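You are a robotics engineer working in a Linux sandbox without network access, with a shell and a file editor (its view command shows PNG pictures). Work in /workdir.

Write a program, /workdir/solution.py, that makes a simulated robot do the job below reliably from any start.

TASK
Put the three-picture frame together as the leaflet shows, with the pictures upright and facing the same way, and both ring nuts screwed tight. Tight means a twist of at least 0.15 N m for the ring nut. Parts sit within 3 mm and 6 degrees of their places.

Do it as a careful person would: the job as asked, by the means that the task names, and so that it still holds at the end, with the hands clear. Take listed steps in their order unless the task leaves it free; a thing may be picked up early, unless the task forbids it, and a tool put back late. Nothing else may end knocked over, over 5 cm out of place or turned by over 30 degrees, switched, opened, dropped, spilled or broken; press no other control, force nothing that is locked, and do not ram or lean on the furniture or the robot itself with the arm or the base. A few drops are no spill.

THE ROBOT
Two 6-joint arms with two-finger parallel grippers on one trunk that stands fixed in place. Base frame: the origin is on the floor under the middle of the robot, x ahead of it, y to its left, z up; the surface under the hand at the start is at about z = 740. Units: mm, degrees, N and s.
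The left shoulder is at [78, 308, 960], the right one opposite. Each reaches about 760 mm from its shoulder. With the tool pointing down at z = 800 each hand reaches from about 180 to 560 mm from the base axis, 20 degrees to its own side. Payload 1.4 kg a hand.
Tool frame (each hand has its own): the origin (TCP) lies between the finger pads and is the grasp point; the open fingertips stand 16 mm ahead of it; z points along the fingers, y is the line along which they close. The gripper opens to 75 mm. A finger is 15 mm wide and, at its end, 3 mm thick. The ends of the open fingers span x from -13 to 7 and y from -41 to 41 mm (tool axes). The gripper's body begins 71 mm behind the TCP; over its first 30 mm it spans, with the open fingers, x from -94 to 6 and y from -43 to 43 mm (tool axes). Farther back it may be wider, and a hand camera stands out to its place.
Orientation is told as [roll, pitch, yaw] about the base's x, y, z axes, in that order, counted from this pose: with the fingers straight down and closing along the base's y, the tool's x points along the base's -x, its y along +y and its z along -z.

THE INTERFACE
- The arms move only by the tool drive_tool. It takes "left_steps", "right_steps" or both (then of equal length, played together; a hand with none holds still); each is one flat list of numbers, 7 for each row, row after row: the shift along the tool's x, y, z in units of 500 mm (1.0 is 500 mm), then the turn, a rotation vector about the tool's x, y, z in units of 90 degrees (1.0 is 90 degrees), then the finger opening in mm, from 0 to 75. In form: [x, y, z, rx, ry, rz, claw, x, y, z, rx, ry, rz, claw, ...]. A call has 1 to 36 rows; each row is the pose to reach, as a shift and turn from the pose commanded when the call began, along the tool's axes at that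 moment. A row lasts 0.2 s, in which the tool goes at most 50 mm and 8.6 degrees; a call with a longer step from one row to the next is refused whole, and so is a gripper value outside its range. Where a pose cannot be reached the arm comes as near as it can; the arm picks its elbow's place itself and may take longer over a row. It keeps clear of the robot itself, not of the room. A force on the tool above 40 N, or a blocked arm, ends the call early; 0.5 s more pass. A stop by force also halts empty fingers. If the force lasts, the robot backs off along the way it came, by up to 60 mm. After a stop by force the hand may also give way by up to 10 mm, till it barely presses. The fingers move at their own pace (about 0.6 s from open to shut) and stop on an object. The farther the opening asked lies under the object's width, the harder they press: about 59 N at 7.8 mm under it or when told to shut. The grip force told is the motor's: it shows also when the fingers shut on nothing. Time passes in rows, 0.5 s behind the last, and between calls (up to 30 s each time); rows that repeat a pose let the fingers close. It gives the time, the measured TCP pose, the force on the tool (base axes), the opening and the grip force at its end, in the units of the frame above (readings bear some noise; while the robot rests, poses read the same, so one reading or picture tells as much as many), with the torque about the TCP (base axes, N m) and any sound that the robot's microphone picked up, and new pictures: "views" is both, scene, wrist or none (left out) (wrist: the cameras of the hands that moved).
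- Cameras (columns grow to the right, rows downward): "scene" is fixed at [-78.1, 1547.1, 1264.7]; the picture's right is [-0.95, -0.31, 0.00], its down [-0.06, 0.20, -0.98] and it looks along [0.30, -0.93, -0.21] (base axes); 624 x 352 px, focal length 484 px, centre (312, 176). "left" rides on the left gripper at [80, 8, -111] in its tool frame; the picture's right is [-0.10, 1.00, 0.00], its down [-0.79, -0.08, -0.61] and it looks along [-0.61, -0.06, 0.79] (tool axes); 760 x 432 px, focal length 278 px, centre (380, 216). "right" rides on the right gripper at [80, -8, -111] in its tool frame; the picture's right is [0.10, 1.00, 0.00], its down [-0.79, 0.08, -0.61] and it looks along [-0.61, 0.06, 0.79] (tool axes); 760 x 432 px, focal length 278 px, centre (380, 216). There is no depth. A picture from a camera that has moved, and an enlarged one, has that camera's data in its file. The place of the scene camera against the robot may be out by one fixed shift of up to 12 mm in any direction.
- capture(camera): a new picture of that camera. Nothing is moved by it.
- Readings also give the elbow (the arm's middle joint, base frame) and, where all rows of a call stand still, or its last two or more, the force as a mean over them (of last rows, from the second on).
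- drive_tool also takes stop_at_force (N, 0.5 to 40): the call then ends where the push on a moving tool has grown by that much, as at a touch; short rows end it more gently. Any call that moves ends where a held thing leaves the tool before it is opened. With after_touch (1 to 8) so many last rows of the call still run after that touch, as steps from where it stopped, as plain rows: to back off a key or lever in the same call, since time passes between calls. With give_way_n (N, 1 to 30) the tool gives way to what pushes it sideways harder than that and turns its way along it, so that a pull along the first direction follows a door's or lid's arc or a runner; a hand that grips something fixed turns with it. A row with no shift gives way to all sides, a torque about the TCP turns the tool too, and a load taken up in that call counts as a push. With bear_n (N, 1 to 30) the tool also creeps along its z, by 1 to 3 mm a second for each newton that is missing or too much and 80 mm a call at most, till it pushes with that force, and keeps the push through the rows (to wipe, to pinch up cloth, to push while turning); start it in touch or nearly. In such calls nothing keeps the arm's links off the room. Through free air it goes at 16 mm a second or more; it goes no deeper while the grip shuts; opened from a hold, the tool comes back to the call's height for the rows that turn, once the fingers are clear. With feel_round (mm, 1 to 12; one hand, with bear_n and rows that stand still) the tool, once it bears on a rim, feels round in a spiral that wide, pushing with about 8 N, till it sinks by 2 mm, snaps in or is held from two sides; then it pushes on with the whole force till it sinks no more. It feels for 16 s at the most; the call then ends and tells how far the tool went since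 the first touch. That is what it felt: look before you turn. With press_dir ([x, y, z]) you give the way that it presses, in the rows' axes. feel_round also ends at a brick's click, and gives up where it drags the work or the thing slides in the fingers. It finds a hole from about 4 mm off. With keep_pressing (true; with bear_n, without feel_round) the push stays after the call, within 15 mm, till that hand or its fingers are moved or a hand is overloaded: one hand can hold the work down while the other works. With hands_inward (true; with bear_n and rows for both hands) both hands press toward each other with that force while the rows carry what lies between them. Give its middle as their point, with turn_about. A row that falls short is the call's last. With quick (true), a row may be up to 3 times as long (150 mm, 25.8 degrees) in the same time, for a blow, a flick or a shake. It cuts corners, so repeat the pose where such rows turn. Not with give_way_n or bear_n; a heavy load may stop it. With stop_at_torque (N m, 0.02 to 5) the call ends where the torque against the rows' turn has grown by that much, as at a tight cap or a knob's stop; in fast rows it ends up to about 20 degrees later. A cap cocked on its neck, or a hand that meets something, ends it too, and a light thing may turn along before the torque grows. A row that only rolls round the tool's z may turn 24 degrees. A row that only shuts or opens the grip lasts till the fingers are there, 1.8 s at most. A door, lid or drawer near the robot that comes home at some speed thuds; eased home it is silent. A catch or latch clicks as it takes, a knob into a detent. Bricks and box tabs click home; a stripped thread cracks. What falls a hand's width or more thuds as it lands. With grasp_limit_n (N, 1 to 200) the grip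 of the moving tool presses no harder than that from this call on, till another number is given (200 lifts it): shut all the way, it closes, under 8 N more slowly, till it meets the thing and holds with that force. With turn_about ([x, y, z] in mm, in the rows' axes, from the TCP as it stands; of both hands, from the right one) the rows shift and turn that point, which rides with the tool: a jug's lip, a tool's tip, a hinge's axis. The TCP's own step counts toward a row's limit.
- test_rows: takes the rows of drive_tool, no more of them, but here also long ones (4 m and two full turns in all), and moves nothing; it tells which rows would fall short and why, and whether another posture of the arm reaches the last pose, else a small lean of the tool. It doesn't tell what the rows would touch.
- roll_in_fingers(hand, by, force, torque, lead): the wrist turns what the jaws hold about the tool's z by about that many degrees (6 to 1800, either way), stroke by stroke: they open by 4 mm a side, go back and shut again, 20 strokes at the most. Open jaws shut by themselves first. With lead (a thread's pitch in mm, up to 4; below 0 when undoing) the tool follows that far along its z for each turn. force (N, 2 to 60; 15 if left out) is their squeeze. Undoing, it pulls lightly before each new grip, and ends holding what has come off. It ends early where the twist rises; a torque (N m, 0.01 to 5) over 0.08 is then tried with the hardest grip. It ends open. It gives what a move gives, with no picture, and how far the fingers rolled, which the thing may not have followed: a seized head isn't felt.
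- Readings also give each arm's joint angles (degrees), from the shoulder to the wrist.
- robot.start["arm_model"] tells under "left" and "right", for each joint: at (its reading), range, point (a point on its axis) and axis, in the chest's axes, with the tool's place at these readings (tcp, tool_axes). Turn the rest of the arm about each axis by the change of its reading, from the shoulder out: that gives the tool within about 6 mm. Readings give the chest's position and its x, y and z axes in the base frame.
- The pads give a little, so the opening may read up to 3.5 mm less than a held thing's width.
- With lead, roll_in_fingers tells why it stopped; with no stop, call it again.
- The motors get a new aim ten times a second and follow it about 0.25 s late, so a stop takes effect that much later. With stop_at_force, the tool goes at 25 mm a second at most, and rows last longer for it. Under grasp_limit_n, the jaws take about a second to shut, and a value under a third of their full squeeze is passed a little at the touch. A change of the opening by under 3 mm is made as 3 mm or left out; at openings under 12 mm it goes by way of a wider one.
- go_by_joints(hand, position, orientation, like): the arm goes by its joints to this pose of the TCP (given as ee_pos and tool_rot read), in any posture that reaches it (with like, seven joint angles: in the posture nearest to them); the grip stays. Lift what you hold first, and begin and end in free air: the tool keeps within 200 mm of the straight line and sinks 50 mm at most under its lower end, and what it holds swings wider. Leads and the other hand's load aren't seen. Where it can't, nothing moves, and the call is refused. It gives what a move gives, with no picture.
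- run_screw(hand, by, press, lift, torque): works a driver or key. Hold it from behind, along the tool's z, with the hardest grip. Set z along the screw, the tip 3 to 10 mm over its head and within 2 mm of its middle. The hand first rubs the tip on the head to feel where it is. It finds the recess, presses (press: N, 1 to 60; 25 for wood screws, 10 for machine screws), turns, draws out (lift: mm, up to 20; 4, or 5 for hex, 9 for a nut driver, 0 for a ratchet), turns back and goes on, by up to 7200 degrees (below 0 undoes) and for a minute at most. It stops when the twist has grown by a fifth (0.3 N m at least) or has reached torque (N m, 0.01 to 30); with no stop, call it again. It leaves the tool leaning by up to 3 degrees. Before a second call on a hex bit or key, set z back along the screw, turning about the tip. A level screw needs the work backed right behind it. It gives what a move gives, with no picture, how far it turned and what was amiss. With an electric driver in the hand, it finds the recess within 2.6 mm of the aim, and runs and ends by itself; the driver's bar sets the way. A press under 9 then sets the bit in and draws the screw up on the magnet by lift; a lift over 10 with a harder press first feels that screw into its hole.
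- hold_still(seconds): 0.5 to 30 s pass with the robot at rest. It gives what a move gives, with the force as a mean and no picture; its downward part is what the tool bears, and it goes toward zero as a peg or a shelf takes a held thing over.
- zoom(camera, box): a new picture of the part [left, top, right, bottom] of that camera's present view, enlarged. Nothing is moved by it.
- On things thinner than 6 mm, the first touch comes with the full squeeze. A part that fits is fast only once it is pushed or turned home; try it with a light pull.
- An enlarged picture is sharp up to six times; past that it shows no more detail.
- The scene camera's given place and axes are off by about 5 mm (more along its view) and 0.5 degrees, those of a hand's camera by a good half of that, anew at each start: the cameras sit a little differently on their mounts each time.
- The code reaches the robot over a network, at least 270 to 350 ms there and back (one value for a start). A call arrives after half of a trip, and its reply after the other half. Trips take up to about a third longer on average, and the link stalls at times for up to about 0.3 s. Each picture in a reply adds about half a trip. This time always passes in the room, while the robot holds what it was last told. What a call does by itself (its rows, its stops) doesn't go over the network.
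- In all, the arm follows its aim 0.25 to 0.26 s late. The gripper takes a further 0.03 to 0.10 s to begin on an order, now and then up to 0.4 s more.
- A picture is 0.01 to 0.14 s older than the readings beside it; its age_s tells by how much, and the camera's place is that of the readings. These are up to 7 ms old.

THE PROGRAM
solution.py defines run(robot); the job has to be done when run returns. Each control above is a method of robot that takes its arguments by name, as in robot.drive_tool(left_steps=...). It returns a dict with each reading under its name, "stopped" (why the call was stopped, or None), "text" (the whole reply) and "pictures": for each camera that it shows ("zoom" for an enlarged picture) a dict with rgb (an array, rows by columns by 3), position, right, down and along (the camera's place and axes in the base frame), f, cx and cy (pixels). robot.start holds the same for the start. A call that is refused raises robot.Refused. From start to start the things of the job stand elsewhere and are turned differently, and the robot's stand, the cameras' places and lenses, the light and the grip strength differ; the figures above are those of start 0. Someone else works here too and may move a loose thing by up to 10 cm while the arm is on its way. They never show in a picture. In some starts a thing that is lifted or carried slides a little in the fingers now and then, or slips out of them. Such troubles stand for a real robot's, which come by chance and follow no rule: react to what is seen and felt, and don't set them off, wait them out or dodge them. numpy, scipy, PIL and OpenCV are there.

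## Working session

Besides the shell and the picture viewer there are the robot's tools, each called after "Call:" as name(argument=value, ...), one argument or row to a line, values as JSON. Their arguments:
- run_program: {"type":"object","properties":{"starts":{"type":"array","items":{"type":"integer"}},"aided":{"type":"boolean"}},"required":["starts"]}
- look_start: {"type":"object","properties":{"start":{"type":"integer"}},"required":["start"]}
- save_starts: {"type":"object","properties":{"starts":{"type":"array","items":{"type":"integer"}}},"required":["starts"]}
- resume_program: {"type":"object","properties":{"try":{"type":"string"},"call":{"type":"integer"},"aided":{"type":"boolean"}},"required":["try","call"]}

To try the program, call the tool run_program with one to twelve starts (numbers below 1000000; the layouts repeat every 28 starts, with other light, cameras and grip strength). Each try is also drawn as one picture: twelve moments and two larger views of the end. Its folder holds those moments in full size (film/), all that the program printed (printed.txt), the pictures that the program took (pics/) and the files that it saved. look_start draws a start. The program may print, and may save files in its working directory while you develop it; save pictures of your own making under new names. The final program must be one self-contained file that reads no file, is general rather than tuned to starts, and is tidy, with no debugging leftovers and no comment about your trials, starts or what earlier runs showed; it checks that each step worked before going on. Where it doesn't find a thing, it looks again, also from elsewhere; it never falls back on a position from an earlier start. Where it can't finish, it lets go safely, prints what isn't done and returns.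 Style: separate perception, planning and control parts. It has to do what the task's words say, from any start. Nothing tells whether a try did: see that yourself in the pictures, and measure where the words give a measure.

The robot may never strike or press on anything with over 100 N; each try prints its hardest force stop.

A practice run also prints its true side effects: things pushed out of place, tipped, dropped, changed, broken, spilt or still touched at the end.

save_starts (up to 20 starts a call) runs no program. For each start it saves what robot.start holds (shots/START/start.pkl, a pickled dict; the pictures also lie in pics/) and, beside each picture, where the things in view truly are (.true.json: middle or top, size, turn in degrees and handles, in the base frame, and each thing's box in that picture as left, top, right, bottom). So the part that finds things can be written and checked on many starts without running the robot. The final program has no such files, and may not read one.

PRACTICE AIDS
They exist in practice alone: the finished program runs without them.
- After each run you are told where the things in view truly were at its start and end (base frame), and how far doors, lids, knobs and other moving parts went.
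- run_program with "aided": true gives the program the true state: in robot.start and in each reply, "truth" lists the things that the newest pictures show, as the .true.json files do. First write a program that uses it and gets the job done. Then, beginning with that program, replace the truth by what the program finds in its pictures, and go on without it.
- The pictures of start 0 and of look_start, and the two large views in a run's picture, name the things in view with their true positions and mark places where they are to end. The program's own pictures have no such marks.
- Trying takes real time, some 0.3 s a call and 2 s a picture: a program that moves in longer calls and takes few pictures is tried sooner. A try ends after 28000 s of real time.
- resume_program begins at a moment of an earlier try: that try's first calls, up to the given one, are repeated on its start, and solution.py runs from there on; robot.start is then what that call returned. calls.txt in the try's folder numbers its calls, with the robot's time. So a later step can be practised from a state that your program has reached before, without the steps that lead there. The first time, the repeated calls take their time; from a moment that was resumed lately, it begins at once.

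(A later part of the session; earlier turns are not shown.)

```bash
cd /workdir; sed -n '/def set_head/,$p' src/p90_job.py
```

```text
    def set_head(self):
        foot, head = self.foot, self.part(HEAD)[0]
        move = self.fetch(head, head_grips(), [foot.pose @ shift(z=np.array([70, 120])) @ turn(2, yaw) for yaw in (0, 180)])
        hand, facing = move.hand, turn(2, 0 if (inv(foot.pose) @ move.place)[0, 0] > 0 else 180)
        side, holes = -SENSE[hand.side], np.array([(0, -ROD, 0), (0, ROD, 0)])

        def heights():
            self.bumped(hand)
            look()
            note('  ends', *(apply(inv(foot.pose) @ head.pose @ facing, holes) - holes))
            return apply(inv(foot.pose) @ head.pose, holes)[:, 2]

        self.carry(head, foot.pose @ shift(z=ROD_TOP + 25) @ facing)
        self.check_hold(head, foot)
        look, look_after = self.watch(head, [((-17, y - 25, 0), (17, y + 25, 125)) for y in (-125, 125)], [foot],
                                      [(1, 0.7 * side, -0.5), (-0.35, side, -0.6)])
        self.world.loosen(head, spread(0, 12, 0, 0, 0, 0))
        look()
        for _ in range(6):
            self.peck(head, foot, shift(z=ROD_TOP) @ facing, holes, look, (0.9, 0.7), 9)
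            if heights().max() < ROD_TOP - 4:
                break
            self.lower(head, foot, [shift(z=ROD_TOP + 20) @ facing], pace=8)
        else:
            raise Trouble("the head rail does not go onto the rods")
        for dx, dy in ((0, 0), (-2, 0), (2, 0), (0, 3), (0, -3), (-2, 3), (-2, -3), (2, 3), (2, -3)):
            self.lower(head, foot, [shift(dx, dy, z) @ facing for z in (82, 65)])
            if heights().max() < 72.5:
                break
        else:
            raise Trouble("the head rail does not go onto the posts")
        self.let_go(head, move.grip.opening, foot)
        look_after()
        note('  ends after', *(apply(inv(foot.pose) @ head.pose @ facing, holes) - holes))
        self.world.put(head, shift(z=HEAD_SEAT) @ facing, spread(0.6, 0.6, 0.15, 0.04, 0.3, 0.2), foot)

    def set_nut(self, y):
        """Slips a nut over the tip of a rod, as far as the thread, where it stays by itself."""
        nut = min(self.part(NUT), key=lambda nut: nut.pose[0, 3])
        if nut.carrier is None:
            nut = self.inspect(nut)
        foot, top, lying = self.foot, shift(0, y, ROD_TOP), tilt_of(nut.pose) > 45
        goals = [foot.pose @ top @ shift(z=np.array([-5, 12])) @ turn(2, yaw) for yaw in range(0, 360, 20)]
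        move = self.fetch(nut, lying_nut_grips() if lying else standing_nut_grips(), goals, self.spots(nut, LYING if lying else np.eye(4)))
        hand, mouth = move.hand, shift(z=5) @ inv(foot.pose) @ move.place

        def sunk():
            self.bumped(hand)
            look()
            note('  nut at', offset(foot.pose @ mouth, nut.pose))
            miss = (inv(foot.pose @ top) @ nut.pose)[:3, 3]
            return np.hypot(*miss[:2]), -miss[2]

        self.carry(nut, foot.pose @ shift(z=25) @ mouth)
        look, look_after = self.watch(nut, [((-12, y - 18, 55), (12, y + 18, 140))], [foot, *self.every(HEAD)])
        for _ in range(6):
            rate = self.peck(nut, foot, mouth, np.zeros((1, 3)), look, (0.6, 0.6), 5)
            aside, depth = sunk()
            for _ in range(3):
                if depth < 3.8 and aside < 1 + 0.6 * depth:
                    self.arms[hand].dip(3.5 * rate)
                    aside, depth = sunk()
            if aside < 3.5 and depth > 3.0:
                break
            self.lower(nut, foot, [shift(z=16) @ mouth])
        else:
            raise Trouble("the ring nut does not go onto the rod")
        self.let_go(nut, move.grip.opening, foot)
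        self.world.put(nut, shift(0, y, THREAD_START) @ turn(2, yaw_of(nut.place)), spread(0.2, 0.2, 1, 2, 2, 10), foot)
        if not any(look_after()):
            self.world.remove(nut)
            raise Trouble("the ring nut has not stayed on the rod")
        self.nuts[y] = nut
        note('NUT ON', nut.place[:3, 3], truth_of('ring nut', nut.pose[:3, 3]))

    def best_swing(self, nut):
        """The hand, the grip and the yaws, clockwise, of the longest easy stroke about a nut's axis."""
        axis, yaws, options = pose(nut.pose[:3, 3]), np.arange(270.0, -271, -5), []
        for hand, lean in itertools.product(self.hands, (10, 15, 20, 25, 30, 35)):
            tools = shift(z=np.array([3.0, -8]))[:, None] @ axis @ turn(2, yaws) @ turning_grip(0, lean).tool
            easy = yaws[strain(hand.joints_for(tools)).max(0) < 0.4]
            for run in np.split(easy, np.flatnonzero(np.diff(easy) < -5) + 1):
                options.append((min(len(run) * 5, 185) - 2.5 * lean, hand, turning_grip(0, lean), run[max(0, len(run) - 37) // 2:][:37]))
        return max(options, key=lambda option: option[0])[1:]

    def screw(self, y, tighten):
        """Runs a nut down stroke by stroke, till it is just over the head rail or, with `tighten`, till it is tight."""
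        foot, nut = self.foot, self.nuts[y]
        hand, grip, yaws = self.best_swing(nut)
        arm, twist = self.arms[hand], 0.0
        note('swing', hand.side, yaws[0], yaws[-1], 180 - tilt_of(grip.tool))

        def tools(yaws):
            return foot.pose @ shift(0, y, nut.place[2, 3]) @ turn(2, yaws) @ grip.tool

        def swing(yaws, learn=0.0):
            return arm.follow(hand.joints_for(tools(yaws)), learn)[hand.side + "_moment"][2]

        def look(turned=0.0):
            for doubt in (spread(0.2, 0.2, 0.4, 0.5, 0.5, 5 + abs(turned) / 6), spread(0.3, 0.3, 2, 2, 2, 50)):
                self.world.put(nut, shift(0, y, nut.place[2, 3] + turned * THREAD_PITCH / 360) @ turn(2, yaw_of(nut.place) + turned), doubt, foot)
                if self.look(hand, nut, foot, *self.every(HEAD), frame=apply(foot.pose, lattice((-12, 12), (y - 20, y + 20), (70, 130)))):
                    note('  nut z %.2f' % nut.place[2, 3], 'yaw %.1f' % yaw_of(nut.place), truth_of('ring nut', nut.pose[:3, 3]), truth_of('head rail', nut.pose[:3, 3]))
                    return
                turned = 0.0
            raise Trouble("the ring nut is not seen on its rod")

        self.park(self.other(hand))
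        arm.set_jaws(grip.opening, 1, grasp_limit_n=TURNING_FORCE)
        middle = len(yaws) // 2
        self.go(hand, hand.joints_for(tools(yaws[middle]) @ shift(z=-45)))
        for back in (15, 0):
            look()
            arm.glide(tools(yaws[middle]) @ shift(z=-back), learn=0.7)
        swing(yaws[middle::-1], 0.4)
        look()
        now = 0
        for _ in range(45):
            free = yaws[yaws >= yaws[0] - (nut.place[2, 3] - HEAD_TOP - 0.8) / THREAD_PITCH * 360]
            if len(free) < 8 and not tighten:
                break
            arm.set_jaws(0)
            done = max(len(free), 1)
            try:
                if done > 1:
                    swing(free)
            except Trouble:
                pass
            while tighten and done < len(yaws) and twist < TIGHT_READING:
                twist = swing(yaws[done:done + 2])
                note('    twist', yaws[done], twist, hand.opening)
                done = min(done + 2, len(yaws))
            arm.set_jaws(grip.opening)
            self.bumped(hand)
            look(yaws[done - 1] - yaws[0])
            if twist >= TIGHT_READING:
                now = done - 1
                break
            swing(yaws[done - 1::-1], 0.4)
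        else:
            raise Trouble("the ring nut does not run down its rod")
        swing(np.linspace(yaws[now], yaws[middle], abs(now - middle) + 1))
        arm.glide(tools(yaws[middle]) @ shift(z=-45), pace=10, learn=0)
        arm.set_jaws(grip.opening, 1, grasp_limit_n=200)
```

```bash
cd /workdir; cat src/p50_map.py; cat src/dev_base.py src/dev_truth.py src/dev_full.py src/dev_posts.py src/dev_prof.py; cat nt mk.sh blob.sh
```

```text
# ======================================================================================================================
# Perception: one Kalman filter over the errors of both arms and the poses of all things
# ======================================================================================================================

class Hand:
    """Where a tool truly is: its arm's readings, put right by what has been learned of that arm.

    The errors are a nudge of each joint's seat, the joints' sag under the arm's weight, their backlash, a nudge of
    the tool that holds only near the present posture, and a nudge of the camera on its mount.
    """
    SEATS, SAG, BACKLASH, DRIFT, MOUNT = slice(0, 36), slice(36, 42), slice(42, 48), slice(48, 54), slice(54, 60)
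    USUAL_TORQUES = np.array([0, 9, 5.5, 0.4, 0, 0])
    DRIFT_DOUBT = spread([0.8] * 3, [0.2] * 3)
    DOUBT = block_diag(spread(9, 3, 4, 0.6, 0.6, 0.8), spread(0.5, 0.4, 0.5, 0.3, 1.0, 0.2), spread(0.5, 0.4, 1.0, 0.2, 0.8, 0.25),
                       spread(0.5, 0.4, 2.4, 0.1, 2.0, 0.1), spread(1.3, 0.4, 0.5, 1.4, 0.25, 0.1), spread(1.3, 1.8, 4.0, 0.25, 0.1, 1.7),
                       spread(0.01, 0.04, 0.4, 0.4, 0.5, 0.01), spread(0.04, 0.03, 0.03, 0.02, 0.04, 0.03),
                       DRIFT_DOUBT, spread([2.6] * 3, [0.25] * 3))

    def __init__(self, side):
        self.side, self.block = side, None
        self.errors = np.zeros(len(self.DOUBT))
        self.errors[self.BACKLASH] = 0.13, 0.03, 0.0, 0.0, 0.06, 0.03
        self.reading, self.play, self.opening = None, np.zeros(6), WIDEST

    @property
    def joints(self):
        return self.reading + self.errors[self.BACKLASH] * self.play

    def links(self, q):
        sag = self.errors[self.SAG] * (weight_torques(self.side, q) - self.USUAL_TORQUES)
        return links(self.side, q + sag, pose(JOINT_PLACES) @ nudge(self.errors[self.SEATS].reshape(6, 6)))

    def tool_at(self, q):
        return self.links(q)[..., 6, :, :] @ nudge(self.errors[self.DRIFT])

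    def joints_for(self, T, loosely=False):
        """The joint angles that truly put the tool at T; NaN where it cannot be reached, unless `loosely`."""
        q = joints_for(self.side, T, loosely=True)
        for last in (False, False, True):
            q = joints_for(self.side, tool_at(self.side, q) @ inv(self.tool_at(q)) @ T, loosely or not last)
        return q

    @property
    def pose(self):
        return self.tool_at(self.joints)

    @property
    def mount(self):
        return camera_mount(self.side) @ nudge(self.errors[self.MOUNT])

    @property
    def camera(self):
        return self.pose @ self.mount

    def jacobian(self, size):
        poses, J = self.links(self.joints), joint_jacobian(self.side, self.joints)
        seats = [adjoint(inv(poses[6]) @ joint @ inv(rotation)) for joint, rotation in zip(poses, joint_turns(self.side, self.joints))]
        load = weight_torques(self.side, self.joints) - self.USUAL_TORQUES
        H = np.zeros((6, size))
        H[:, self.block] = np.hstack(seats + [J * load, J * self.play, np.eye(6), np.zeros((6, 6))])
        return H

    def camera_jacobian(self, size):
        H = adjoint(inv(self.mount)) @ self.jacobian(size)
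        H[:, self.block][:, self.MOUNT] = np.eye(6)
        return H

    def correct(self, step):
        self.errors += step


class Thing:
    """A thing of some kind, at a place on its carrier: a hand, another thing, or None for the table."""

    def __init__(self, kind, place, carrier=None):
        self.kind, self.place, self.carrier, self.block = kind, place, carrier, None

    @property
    def pose(self):
        return self.place if self.carrier is None else self.carrier.pose @ self.place

    def jacobian(self, size):
        H = np.zeros((6, size)) if self.carrier is None else adjoint(inv(self.place)) @ self.carrier.jacobian(size)
        H[:, self.block] = np.eye(6)
        return H

    def correct(self, step):
        self.place = self.place @ nudge(step)


class Map:
    """The two hands, the things, and the joint covariance of all that is unknown about them."""

    def __init__(self):
        self.P, self.things = np.zeros((0, 0)), []
        self.hands = {side: Hand(side) for side in SENSE}
        for hand in self.hands.values():
            self._enter(hand, Hand.DOUBT)

    def _enter(self, body, doubt):
        body.block = slice(len(self.P), len(self.P) + len(doubt))
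        self.P = block_diag(self.P, doubt)

    def add(self, kind, place, doubt, carrier=None):
        thing = Thing(kind, place, carrier)
        self._enter(thing, doubt)
        self.things.append(thing)
        return thing

    def remove(self, thing):
        """Takes a thing off the map, with all that rides on it."""
        for rider in [rider for rider in self.things if rider.carrier is thing]:
            self.remove(rider)
        self.things.remove(thing)
        self.P = np.delete(np.delete(self.P, thing.block, 0), thing.block, 1)
        for other in self.things:
            if other.block.start > thing.block.start:
                other.block = slice(other.block.start - 6, other.block.stop - 6)

    def put(self, thing, place, doubt, carrier=None):
        """Forgets what was known of a thing's place and starts from this one."""
        thing.place, thing.carrier = place, carrier
        self.P[thing.block], self.P[:, thing.block] = 0, 0
        self.P[thing.block, thing.block] = doubt

    def hand_over(self, thing, carrier):
        """Lets a thing ride on another carrier from now on, where it is."""
        place, H = (thing.pose, thing.jacobian(len(self.P))) if carrier is None else self.relative(thing, carrier)[:2]
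        self.P[thing.block] = H @ self.P
        self.P[:, thing.block] = self.P @ H.T
        thing.place, thing.carrier = place, carrier

    def loosen(self, thing, doubt):
        self.P[thing.block, thing.block] += doubt

    def moved(self, hand, degrees):
        """The error that was local to a hand's posture fades as the arm leaves that posture."""
        keep = np.exp(-degrees / 30)
        drift = slice(hand.block.start + Hand.DRIFT.start, hand.block.start + Hand.DRIFT.stop)
        hand.errors[Hand.DRIFT] *= keep
        self.P[drift] *= keep
        self.P[:, drift] *= keep
        self.P[drift, drift] += (1 - keep ** 2) * Hand.DRIFT_DOUBT

    def jolted(self, hand):
        """A hand that bears on something lies a little elsewhere than its joints tell."""
        self.P[hand.block, hand.block][Hand.DRIFT, Hand.DRIFT] += Hand.DRIFT_DOUBT

    def distrust(self, hand):
        """Leaves room to unlearn what false fits may have taught about an arm."""
        self.P[hand.block, hand.block][Hand.SEATS, Hand.SEATS] += 0.03 * Hand.DOUBT[Hand.SEATS, Hand.SEATS]

    def _correct(self, step):
        for body in [*self.hands.values(), *self.things]:
            body.correct(step[body.block])

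    def _update(self, H, gain, pull):
        """A Kalman step in information form: `pull` is the measurement times its information `gain`.
        Returns the matrix that turned the pull into the correction."""
        lever = self.P @ H.T @ np.linalg.inv(np.eye(len(H)) + gain @ H @ self.P @ H.T)
        self.P = self.P - lever @ gain @ H @ self.P
        self.P = (self.P + self.P.T) / 2
        self._correct(lever @ pull)
        return lever

    def relative(self, body, base):
        """A body's pose on another body, the rows that tie its nudge to the state, and its covariance."""
        place = inv(base.pose) @ body.pose
        H = body.jacobian(len(self.P)) - adjoint(inv(place)) @ base.jacobian(len(self.P))
        return place, H, H @ self.P @ H.T

    def expect(self, body, hand):
        """The same for a body's pose in a hand's camera."""
        seen = inv(hand.camera) @ body.pose
        H = body.jacobian(len(self.P)) - adjoint(inv(seen)) @ hand.camera_jacobian(len(self.P))
        return seen, H, H @ self.P @ H.T + 1e-6 * np.eye(6)

    def saw(self, body, hand, fit, error):
        """Takes in a fit that was made with the present expectation as its prior, and whose shape has this error.

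        From afar the size of a thing tells little of its distance. Like pictures err alike, so a fit counts for
        little where the map knows better already. A second step makes up for the curvature of a large correction.
        """
        seen, H, doubt = self.expect(body, hand)
        ray = inv(seen)[:3, 3]
        if np.linalg.norm(ray) > 280:
            error = error + np.pad(np.outer(unit(ray), unit(ray)), (0, 3)) * (2.5 * (np.linalg.norm(ray) - 280) / body.kind.size) ** 2
        temper = np.linalg.inv(10 * np.eye(6) + fit.information @ error)
        news = np.linalg.matrix_power(temper @ fit.information @ doubt, 2)
        temper = (np.eye(6) - np.linalg.inv(np.eye(6) + news)) @ temper
        gain, pull = temper @ fit.information, temper @ (fit.information + np.linalg.inv(doubt)) @ offset(seen, fit.seen)
        lever = self._update(H, gain, pull)
        self._correct(lever @ gain @ offset(inv(hand.camera) @ body.pose, seen @ nudge(H @ lever @ pull)))

    def glimpsed(self, thing, hand, place, mm, degrees):
        """Takes in that a thing shows in the direction, and with the yaw, that it would have at this place."""
        seen, H, _ = self.expect(thing, hand)
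        ray, up = unit(inv(seen)[:3, 3]), thing.pose[2, :3]
        gain = block_diag((np.eye(3) - np.outer(ray, ray)) / mm ** 2, np.outer(up, up) / degrees ** 2)
        self._update(H, gain, gain @ offset(thing.pose, place))

    def memory(self):
        return self.P.copy(), [hand.errors.copy() for hand in self.hands.values()], [thing.place for thing in self.things]

    def recall(self, memory):
        """Takes back all that was learned since the memory was made."""
        self.P = memory[0].copy()
        for hand, errors in zip(self.hands.values(), memory[1]):
            hand.errors = errors.copy()
        for thing, place in zip(self.things, memory[2]):
            thing.place = place

    def rests(self, thing, point, height, sigma, base=None):
        """Takes in that a point of a thing is at this height, over the floor or over another thing's origin."""
        place, H = (thing.pose, thing.jacobian(len(self.P))) if base is None else self.relative(thing, base)[:2]
        row = np.r_[place[2, :3], np.radians(np.cross(point, place[2, :3]))][None] @ H
        self._update(row, np.eye(1) / sigma ** 2, np.array([height - apply(place, point)[2]]) / sigma ** 2)

    def blockers(self, hand, but=None):
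        """What may hide something from a hand's camera."""
        back = inv(hand.camera)
        found = [(back @ other.pose, gripper_boxes(other.opening), 0.7 if other is hand else 4.0)
                 for other in self.hands.values() if other is not but]
        return found + [(back @ thing.pose, thing.kind.screen, 0.5) for thing in self.things if thing is not but]


import pickle, traceback, time
np.set_printoptions(precision=2, suppress=True, linewidth=200)
VIEWS = []; NOTES = []
def note(*a):
    NOTES.append(' '.join(str(x) for x in a))
_fit = Eye.fit
def fit_logged(self, shot, body, shape=None, *a, **k):
    seen, _, doubt = self.world.expect(body, self.hand); bl = self.world.blockers(self.hand, body); t0 = time.process_time()
    f = _fit(self, shot, body, shape, *a, **k)
    name = 'fingers' if isinstance(body, Hand) else body.kind.name
    if not hasattr(shot, 'jpg'): shot.jpg = cv2.imencode('.jpg', shot.rgb[..., ::-1], [1, 97, cv2.IMWRITE_JPEG_SAMPLING_FACTOR, cv2.IMWRITE_JPEG_SAMPLING_FACTOR_444])[1]
    VIEWS.append(dict(jpg=shot.jpg, f=shot.f, cx=shot.centre[0] + .5, cy=shot.centre[1] + .5, name=name, side=self.hand.side, expected=seen, doubt=doubt, blockers=bl,
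                      seen=f.seen, support=f.support, found=f.found, opening=self.hand.opening, camera=self.hand.camera, reading=self.hand.reading.copy(), call=CALLS[0]))
    note('  v%d' % (len(VIEWS) - 1), self.hand.side[0], name, 'z%.1f' % (shot.f / 278), 'sup %.2f' % f.support, f.pieces, '' if f.found else 'LOST', offset(seen, f.seen), 'sd', np.sqrt(np.diag(doubt)).round(1), '%.1fs' % (time.process_time() - t0))
    return f
Eye.fit = fit_logged
CALLS = [0]; TRUTH = {}
_call = Link.call
def call_logged(self, control, **k):
    CALLS[0] += 1
    r = _call(self, control, **k)
    if r.get('truth'): TRUTH['last'] = r['truth']
    if r.get('stopped'): note('STOP', CALLS[0], r['stopped'][:110])
    for key in r:
        if not key.startswith(('left_', 'right_', 'chest', 'time', 'text', 'truth', 'pictures', 'stopped')) and 'allow' not in key and key != 'taken' and control != 'zoom': note('KEY', CALLS[0], key, str(r[key])[:150])
    return r
Link.call = call_logged
def dump():
    pickle.dump(VIEWS, open('views.pkl', 'wb')); open('notes.txt', 'w').write('\n'.join(NOTES) + '\n')
def truths(robot):
    T = {}
    for t in robot.start['truth']: T.setdefault(t['name'], []).append(t)
    return T
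def true_pose(t, kind, sign=1):
    return pose(t['centre']) @ turn(2, t['yaw'] + 90) @ turn(1, sign * t['tilt']) @ pose(-kind.middle)
LOG = []
_send = Arm.send
def send_logged(self, poses, jaws=None, **options):
    r = _send(self, poses, jaws, **options); s = self.side
    LOG.append(dict(call=CALLS[0], side=s, cmd=self.commanded.copy(), q=self.hand.reading.copy(), F=r[s + '_force'], M=r[s + '_moment'], w=r[s + '_grip_width'], g=r[s + '_gripper_force'], t=r['time']))
    return r
Arm.send = send_logged
_dump = dump
def dump():
    _dump(); pickle.dump(LOG, open('log.pkl', 'wb'))
np.set_printoptions(formatter={'float_kind': lambda x: '%.2f' % x})
def note(*a): NOTES.append(' '.join('%.2f' % x if isinstance(x, float) else str(x) for x in a))
def truth_survey(w):
    seen = {}
    for h in w.hands: w.park(h); w.calibrate(h)
    for h in w.hands:
        for x, y in ((450, 260), (520, 60)):
            w.go(h, w.planner.viewpoint(h, np.array([x, -SENSE[h.side] * y, 750.]), 400, room=150)); w.eyes[h].shoot()
            for t in TRUTH['last']: seen[t['name'], tuple(t['centre'])] = t
        w.park(h)
    W = w.world; w.posts, w.nuts, w.cards, w.trays = [], [], {}, []
    for (n, c), t in seen.items():
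        if n == 'foot rail': w.foot = W.add(FOOT, shift(c[0], c[1], RAIL_TOP), spread(2, 2, .3, .1, .1, .5))
        flat = spread(2, 2, .3, .3, .3, 3)
        if n == 'grooved post': w.posts.append(W.add(POST, true_pose(t, POST), flat)); W.add(COLLAR, np.eye(4), 1e-4 * np.eye(6), w.posts[-1])
        if n.endswith('picture'): w.cards[n.split()[1]] = o = W.add(CARD, true_pose(t, CARD), flat); W.add(STAND, np.eye(4), 1e-4 * np.eye(6), o)
        if n == 'head rail': w.head = W.add(HEAD, true_pose(t, HEAD) @ turn(2, 0), flat)
        if n == 'ring nut': w.nuts.append(W.add(NUT, true_pose(t, NUT, -1) @ turn(2, 180), spread([2] * 3, [4] * 3)))
        if n.endswith('tray'): w.trays.append(W.add(TRAY, shift(c[0], c[1], TABLE) @ turn(2, t['yaw'] + 90), np.eye(6)))
        if n == 'frame post tray':
            for y in (-40, 50): W.add(PEG, shift(70, y, 5), np.eye(6), w.trays[-1])
        if n == 'picture frame leaflet': W.add(Kind('leaflet', None, [((-70, -215, 0), (70, 215, 270))]), shift(c[0], c[1], TABLE) @ turn(2, t['yaw'] + 90), np.eye(6))
def truth_of(name, near):
    c = [t for t in TRUTH.get('last', []) if t['name'] == name]
    t = min(c, key=lambda t: np.linalg.norm(np.array(t['centre']) - near)) if c else None
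    return t and (t['centre'], t['yaw'], t['tilt'])
import copy
class _P(pickle.Pickler):
    def persistent_id(self, o):
        if isinstance(o, Kind): return ('kind', o.name, o.bounds)
        if o is ROBOT[0]: return ('robot',)
        if isinstance(o, type) and globals().get(o.__name__) is o: return ('class', o.__name__)
class _U(pickle.Unpickler):
    def persistent_load(self, p):
        if p[0] == 'robot': return ROBOT[0]
        if p[0] == 'class': return globals()[p[1]]
        return next((k for k in globals().values() if isinstance(k, Kind) and k.name == p[1]), None) or Kind(p[1], None, p[2])
ROBOT = [None]
def checkpoint(w, name):
    ROBOT[0] = w.link.robot; note('CHECKPOINT', name, 'call', CALLS[0])
    with open(name + '.pkl', 'wb') as f: _P(f).dump((w, CALLS[0]))
def restore(robot, blob):
    import io, base64, zlib
    ROBOT[0] = robot; w, CALLS[0] = _U(io.BytesIO(zlib.decompress(base64.b64decode(blob)))).load(); return w
SCORE = [0]
NAMES = {'foot rail': 'foot rail', 'leaflet': 'leaflet', 'tray': 'tray', 'head rail': 'head rail', 'post': 'grooved post', 'picture': ' picture', 'ring nut': 'ring nut'}
def note_discovery(hand, kind, shot, ground, fit, fits, seen, blockers):
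    shot.jpg = cv2.imencode('.jpg', shot.rgb[..., ::-1], [1, 97, cv2.IMWRITE_JPEG_SAMPLING_FACTOR, cv2.IMWRITE_JPEG_SAMPLING_FACTOR_444])[1]
    VIEWS.append(dict(jpg=shot.jpg, f=shot.f, cx=shot.centre[0] + .5, cy=shot.centre[1] + .5, name=kind.name, side=hand.side, expected=inv(hand.camera) @ ground @ CLUES[kind].rests[0], doubt=np.eye(6), blockers=blockers,
                      seen=fit.seen, support=fit.support, found=True, opening=hand.opening, camera=hand.camera, reading=hand.reading.copy(), call=CALLS[0], ground=ground))
    tr = [t for t in TRUTH.get('last', []) if t['name'].endswith(NAMES[kind.name])]
    t = min(tr, key=lambda t: np.hypot(*(ground[:2, 3] - t['centre'][:2]))) if tr else None
    note('D v%d' % (len(VIEWS) - 1), hand.side[0], kind.name, 'score %.2f' % SCORE[0], '' if fit.found else 'LOST', 'sup', np.sort([f.support for f in fits])[::-1][:3], fit.pieces, 'at %d,%d' % tuple(ground[:2, 3]),
         'tilt %.0f' % tilt_of(seen), 'dz %.0f' % (seen[2, 3] - ground[2, 3]), 'true %.0f' % np.hypot(*(ground[:2, 3] - t['centre'][:2])) if t else '')
ALL = {}
_call2 = Link.call
def call_truth(self, control, **k):
    r = _call2(self, control, **k)
    for t in r.get('truth') or []: ALL[t['name'], tuple(t['centre'])] = t
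    return r
Link.call = call_truth
def report(w):
    for th in w.world.things:
        if th.kind.name in NAMES:
            c = apply(th.pose, th.kind.middle); tr = [t for t in ALL.values() if t['name'].endswith(NAMES[th.kind.name])]
            t = min(tr, key=lambda t: np.hypot(*(c[:2] - t['centre'][:2]))) if tr else None
            if t: note('R', th.kind.name, c - t['centre'], 'yaw %.0f' % wrap(yaw_of(th.pose) - t['yaw'] - 90, 180), 'tilt %.0f/%d' % (tilt_of(th.pose), t['tilt']), t['name'][:14] if th.kind is CARD else '', '%.0f' % th.hue if th.kind is CARD else '')
            else: note('R', th.kind.name, c, yaw_of(th.pose))
    note('R missing', [k.name for k in w.missing()])

_run = run
def step_done(job, name):
    note('DONE c%d' % CALLS[0], 't%d' % LOG[-1]['t'], name); checkpoint(job, 'c%d' % CALLS[0]); NOTES.pop(); dump_notes()
def on_trouble(job): pass
def dump_notes(): open('notes.txt', 'w').write('\n'.join(NOTES) + '\n')
def run(robot):
    try: _run(robot)
    except Exception: traceback.print_exc(); note('CRASH', traceback.format_exc()[-300:])
    finally: dump()
_steps = Assembly.steps
Assembly.steps = lambda self: _steps(self)[:5]
import cProfile
_run3 = run
def run(robot):
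    pr = cProfile.Profile(time.process_time); pr.enable()
    try: _run3(robot)
    finally: pr.disable(); pr.dump_stats('prof.out'); print('cpu', time.process_time())
#!/bin/bash
for d in "$@"; do echo "== $d"; grep -v '^  v.*\] sd' runs/$d/notes.txt | cut -c1-${W:-130}; done
#!/bin/bash
cat src/p[0-9]*.py > solution.py
if [ -n "$1" ]; then cat src/dev_base.py "$@" >> solution.py; fi
python3 -c "import solution"
#!/bin/bash
python3 -c "
import base64,zlib,sys
print('BLOB = %r' % base64.b64encode(zlib.compress(open('$1','rb').read(),9)).decode())" > src/dev_blob.py
```

```bash
cd /workdir; W=170 ./nt 034_start19 | sed -n '/DONE post 3/,$p' | grep -v '^ *trim\|D v\|^R ' | head -120
```

```text
(no output)
```

```bash
cd /workdir; W=170 ./nt 034_start19 | grep -v '^ *trim\|^D v\|^R ' | awk '/DONE.*post 3/{f=1} f' | grep -v '  aim' | head -130
```

```text
DONE c150 t299 post 3
move post 0.31 left lean 0 20.00 [412.68 190.79 766.97] True
  near [0.03 -0.40 -0.06 -0.40 -0.04 0.31]
take post left miss [0.44 0.57 0.14 0.08 -0.39 0.22] width 19.00
ROUTE short 4.23
  level [-0.28 -0.21 0.21] [0.04 -0.00 -0.15 0.10 -0.03 0.11]
  PECK c170 [0.18 -0.50 -2.54]
    corner (np.float64(2.0), np.float64(2.0), np.float64(-5.039255013155094)) [-0.92 -1.13 -4.35] [6.20 6.80 -0.29] [1.50 1.30 1.10]
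    corner (np.float64(2.0), np.float64(2.0), -8, 3) [-0.55 -1.39 -3.43] [4.23 3.45 -0.26] [5.30 -3.00 4.00]
    corner (0, 0, -13, 0) [-0.90 -0.97 -2.00] [0.45 0.02 0.11] [5.10 -1.30 7.50]
  seen [-0.10 0.81 7.98 0.65 0.14 0.07]
  level [0.22 0.47 -0.12] [0.03 0.23 -0.34 0.50 0.01 0.04]
  PECK c181 [0.42 -0.27 0.84]
    corner (np.float64(2.0), np.float64(2.0), np.float64(-1.663590466277748)) [-1.01 -1.88 0.90] [6.57 6.92 -0.68] [3.90 -0.10 2.60]
    corner (np.float64(5.0), np.float64(5.0), np.float64(-1.5962278492738626)) [1.04 0.38 0.90] [7.06 6.83 -0.69] [-1.90 2.20 2.10]
    corner (np.float64(5.0), np.float64(5.0), -8, 3) [0.14 0.07 -3.84] [3.72 4.12 -0.23] [3.30 -0.50 0.70]
    corner (0, 0, -13, 0) [-0.88 -0.60 -3.41] [0.17 0.29 0.17] [3.70 -0.80 4.80]
  seen [-0.68 0.82 6.76 0.07 0.27 0.21]
  level [-0.13 -0.26 -0.15] [0.02 0.02 -0.17 0.20 0.06 0.16]
  PECK c193 [1.29 -0.66 1.85]
    corner (np.float64(2.0), np.float64(2.0), np.float64(-0.6511845789199198)) [-0.76 -1.33 1.93] [6.43 6.89 -0.59] [3.10 -0.20 2.50]
    corner (np.float64(5.0), np.float64(5.0), np.float64(-0.5698086545394845)) [-0.22 0.70 1.72] [6.57 6.95 -0.70] [-5.20 4.10 0.60]
    corner (np.float64(5.0), np.float64(5.0), -8, 3) [-0.79 0.80 -3.37] [3.91 3.88 -0.21] [4.10 -0.30 2.60]
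    corner (0, 0, -13, 0) [-1.22 -0.22 -3.83] [0.24 -0.15 0.05] [1.70 -1.60 4.40]
  seen [-0.78 0.46 6.20 0.06 -0.19 0.08]
  level [-0.04 -0.46 0.09] [-0.05 0.01 -0.39 0.21 -0.03 -0.14]
  PECK c207 [2.45 -0.16 3.62]
    corner (np.float64(2.0), np.float64(2.0), np.float64(1.1170447516156994)) [0.28 -1.68 4.23] [6.43 6.46 -0.22] [-4.00 2.40 0.70]
    corner (np.float64(2.0), np.float64(5.0), np.float64(1.7335770553859664)) [-0.23 2.54 4.10] [6.49 6.32 -0.29] [1.50 0.90 1.30]
    corner (np.float64(2.0), np.float64(5.0), -8, 3) [-0.02 2.94 3.77] [3.10 3.01 -0.13] [2.70 -0.80 4.60]
    corner (0, 0, -13, 0) [-0.35 2.05 3.11] [-0.92 0.06 -0.17] [1.60 0.10 8.50]
  seen [0.68 -1.78 13.29 -0.83 -0.03 -0.14]
  level [0.01 -0.57 -0.08] [-0.12 -0.06 -0.21 0.22 -0.09 0.06]
  PECK c216 [-2.11 -0.71 0.88]
    corner (np.float64(2.0), np.float64(2.0), np.float64(-1.6227538385429865)) [-1.14 -0.33 -0.45] [6.12 6.75 -0.07] [-2.70 1.50 -0.20]
    corner (np.float64(5.0), np.float64(5.0), np.float64(-2.9472764940998095)) [-0.83 -0.02 -1.13] [6.50 7.42 -0.32] [-5.30 2.10 0.70]
    corner (np.float64(8.0), np.float64(5.0), np.float64(-3.629369075966186)) [-0.80 0.16 -1.15] [6.65 7.81 -0.46] [-5.70 2.60 1.10]
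    corner (np.float64(11.0), np.float64(5.0), -8, 3) [-0.83 -0.15 -4.24] [4.01 5.12 -0.26] [3.20 -1.30 3.20]
    corner (0, 0, -13, 0) [-0.93 -0.03 -3.79] [-0.21 0.10 0.15] [3.40 -0.50 3.10]
  seen [-0.81 0.11 6.33 -0.26 0.07 0.16]
TROUBLE c223 the post does not go into its socket
  level [-0.27 0.22 0.13] [-0.05 -0.08 -0.23 0.00 0.01 0.10]
  PECK c233 [0.65 -0.27 1.75]
    corner (np.float64(2.0), np.float64(2.0), np.float64(-0.7529291088925998)) [-1.98 -1.95 1.64] [6.18 7.02 -0.09] [0.20 1.20 3.70]
    corner (np.float64(5.0), np.float64(5.0), np.float64(-0.8570992550559828)) [-0.62 0.32 1.45] [6.70 6.97 -0.69] [-5.20 1.60 0.60]
    corner (np.float64(8.0), np.float64(5.0), np.float64(-1.0523858071132612)) [-0.59 0.01 1.54] [7.03 7.54 -0.82] [-5.10 1.20 1.70]
    corner (np.float64(11.0), np.float64(5.0), -8, 3) [-0.69 -0.51 -4.08] [4.07 5.03 -0.16] [1.80 -1.10 1.80]
    corner (0, 0, -13, 0) [-0.70 0.09 -3.74] [-0.35 -0.13 0.14] [4.10 -0.60 4.00]
  seen [-0.77 0.00 6.28 -0.39 -0.15 0.16]
  level [0.02 -0.00 0.13] [-0.05 -0.04 -0.18 0.21 0.01 0.02]
  PECK c245 [-0.27 -0.70 0.80]
    corner (np.float64(2.0), np.float64(2.0), np.float64(-1.7030725076726059)) [-0.89 0.06 0.66] [6.26 6.91 -0.48] [1.80 -0.10 1.20]
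    corner (np.float64(5.0), np.float64(2.0), np.float64(-1.844867109519753)) [-0.22 0.29 1.22] [6.33 7.29 -0.50] [1.70 0.00 1.40]
    corner (np.float64(5.0), np.float64(2.0), -8, 3) [-0.97 -0.26 -4.01] [3.46 3.94 -0.11] [1.80 -0.30 1.40]
    corner (0, 0, -13, 0) [-0.97 -0.26 -3.93] [-0.31 0.08 0.16] [2.20 -0.30 3.90]
  seen [-0.80 0.41 6.21 -0.41 0.05 0.17]
  level [-0.31 -0.65 -0.17] [0.07 0.02 -0.14 0.09 0.08 0.26]
  PECK c259 [0.30 0.07 1.32]
    corner (np.float64(2.0), np.float64(2.0), np.float64(-1.1819224605816805)) [-1.04 0.05 0.61] [6.30 6.76 -0.34] [-4.80 2.30 -0.40]
    corner (np.float64(5.0), np.float64(2.0), np.float64(-1.8949499431519747)) [-0.98 0.10 -0.51] [6.41 7.25 -0.37] [-6.80 3.00 -0.20]
    corner (np.float64(8.0), np.float64(2.0), np.float64(-3.0060064831133886)) [-1.03 -0.10 -1.14] [6.54 7.61 -0.50] [-4.90 2.00 1.00]
    corner (np.float64(11.0), np.float64(2.0), -8, 3) [-0.70 -0.55 -4.07] [3.23 5.38 -0.41] [1.40 -1.10 2.00]
    corner (0, 0, -13, 0) [-1.03 0.20 -3.86] [-0.22 0.06 0.15] [2.60 -0.70 4.60]
  seen [-0.81 -0.16 6.23 -0.27 0.04 0.15]
  level [0.05 -0.08 -0.06] [-0.07 -0.04 -0.17 0.07 -0.04 -0.09]
  PECK c273 [0.03 -0.55 1.34]
    corner (np.float64(2.0), np.float64(2.0), np.float64(-1.1575485145392976)) [-0.29 -0.17 0.29] [6.37 6.63 -0.74] [5.90 -1.30 1.00]
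    corner (np.float64(2.0), np.float64(2.0), -8, 3) [-0.75 -0.52 -3.60] [3.54 3.62 -0.03] [2.90 -1.20 0.90]
    corner (0, 0, -13, 0) [-0.57 -0.11 -3.88] [-0.06 -0.04 0.13] [2.30 -0.60 4.20]
  seen [-0.79 -0.77 5.89 -0.17 -0.05 0.13]
  level [0.08 -0.52 0.10] [-0.08 -0.04 -0.09 -0.16 -0.13 -0.12]
  PECK c284 [-1.62 -1.18 -3.05]
    corner (np.float64(2.0), np.float64(2.0), np.float64(-5.550338709374239)) [-1.07 -0.85 -3.95] [6.12 6.86 -0.41] [3.30 -0.10 1.40]
    corner (np.float64(2.0), np.float64(2.0), -8, 3) [-0.82 -0.64 -3.94] [3.30 3.64 -0.10] [4.20 -0.30 1.30]
    corner (0, 0, -13, 0) [-0.75 0.32 -4.08] [-0.26 0.24 0.05] [3.20 -1.60 5.00]
  seen [-0.79 -0.19 6.07 -0.31 0.22 0.06]
TROUBLE c289 the post does not go into its socket
put down 5 [-1.11 1.02 -3.20]
put down 9 [-0.94 1.00 -3.41]
ORIENT left False 0.48 61 False
ORIENT left [381.00 71.00] 0.41 66 False
ORIENT left False 0.46 41 False
ORIENT left False 0.55 57 False
ORIENT left [724.00 -34.00] 0.49 25 False
ORIENT right False 0.55 43 False
ORIENT right [381.00 50.00] 0.48 58 False
ORIENT right False 0.46 31 False
ORIENT right [381.00 22.00] 0.43 38 False
ORIENT right [304.00 -517.00] 0.22 37 False
ORIENT right False 0.45 20 False
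ORIENT right [381.00 15.00] 0.36 18 False
ORIENT left False 0.47 62 False
ORIENT left False 0.44 42 False
ORIENT left False 0.45 37 False
ORIENT left [717.00 -48.00] 0.34 36 False
ORIENT right False 0.36 47 False
ORIENT right [430.00 99.00] 0.41 60 False
ORIENT right False 0.42 36 False
ORIENT right [374.00 1.00] 0.55 27 True
ORIENT right False 0.35 13 False
ORIENT left False 0.50 50 False
ORIENT left [381.00 71.00] 0.60 37 True
ORIENT left False 0.44 64 False
ORIENT left [402.00 78.00] 0.46 47 False
ORIENT left False 0.33 21 False
ORIENT left False 0.01 7 False
ORIENT left [717.00 -55.00] 0.40 22 False
ORIENT right False 0.45 42 False
ORIENT right [381.00 64.00] 0.48 48 False
ORIENT right False 0.55 67 True
ORIENT right False 0.00 0 False
ORIENT right False 0.00 0 False
TROUBLE c345 no post is to be seen
ORIENT left False 0.55 65 False
ORIENT left False 0.49 50 False
ORIENT left [381.00 64.00] 0.55 34 False
ORIENT left False 0.51 60 False
ORIENT left [724.00 -41.00] 0.51 29 False
ORIENT right False 0.48 56 False
ORIENT right [381.00 22.00] 0.53 54 False
ORIENT right False 0.45 37 False
ORIENT right [381.00 71.00] 0.38 27 False
ORIENT right [304.00 -510.00] 0.19 65 False
ORIENT right False 0.46 26 False
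ORIENT right [381.00 22.00] 0.50 16 False
ORIENT left False 0.49 63 False
ORIENT left False 0.42 41 False
ORIENT left False 0.49 39 False
ORIENT left [717.00 -48.00] 0.43 19 False
ORIENT right False 0.39 44 False
```

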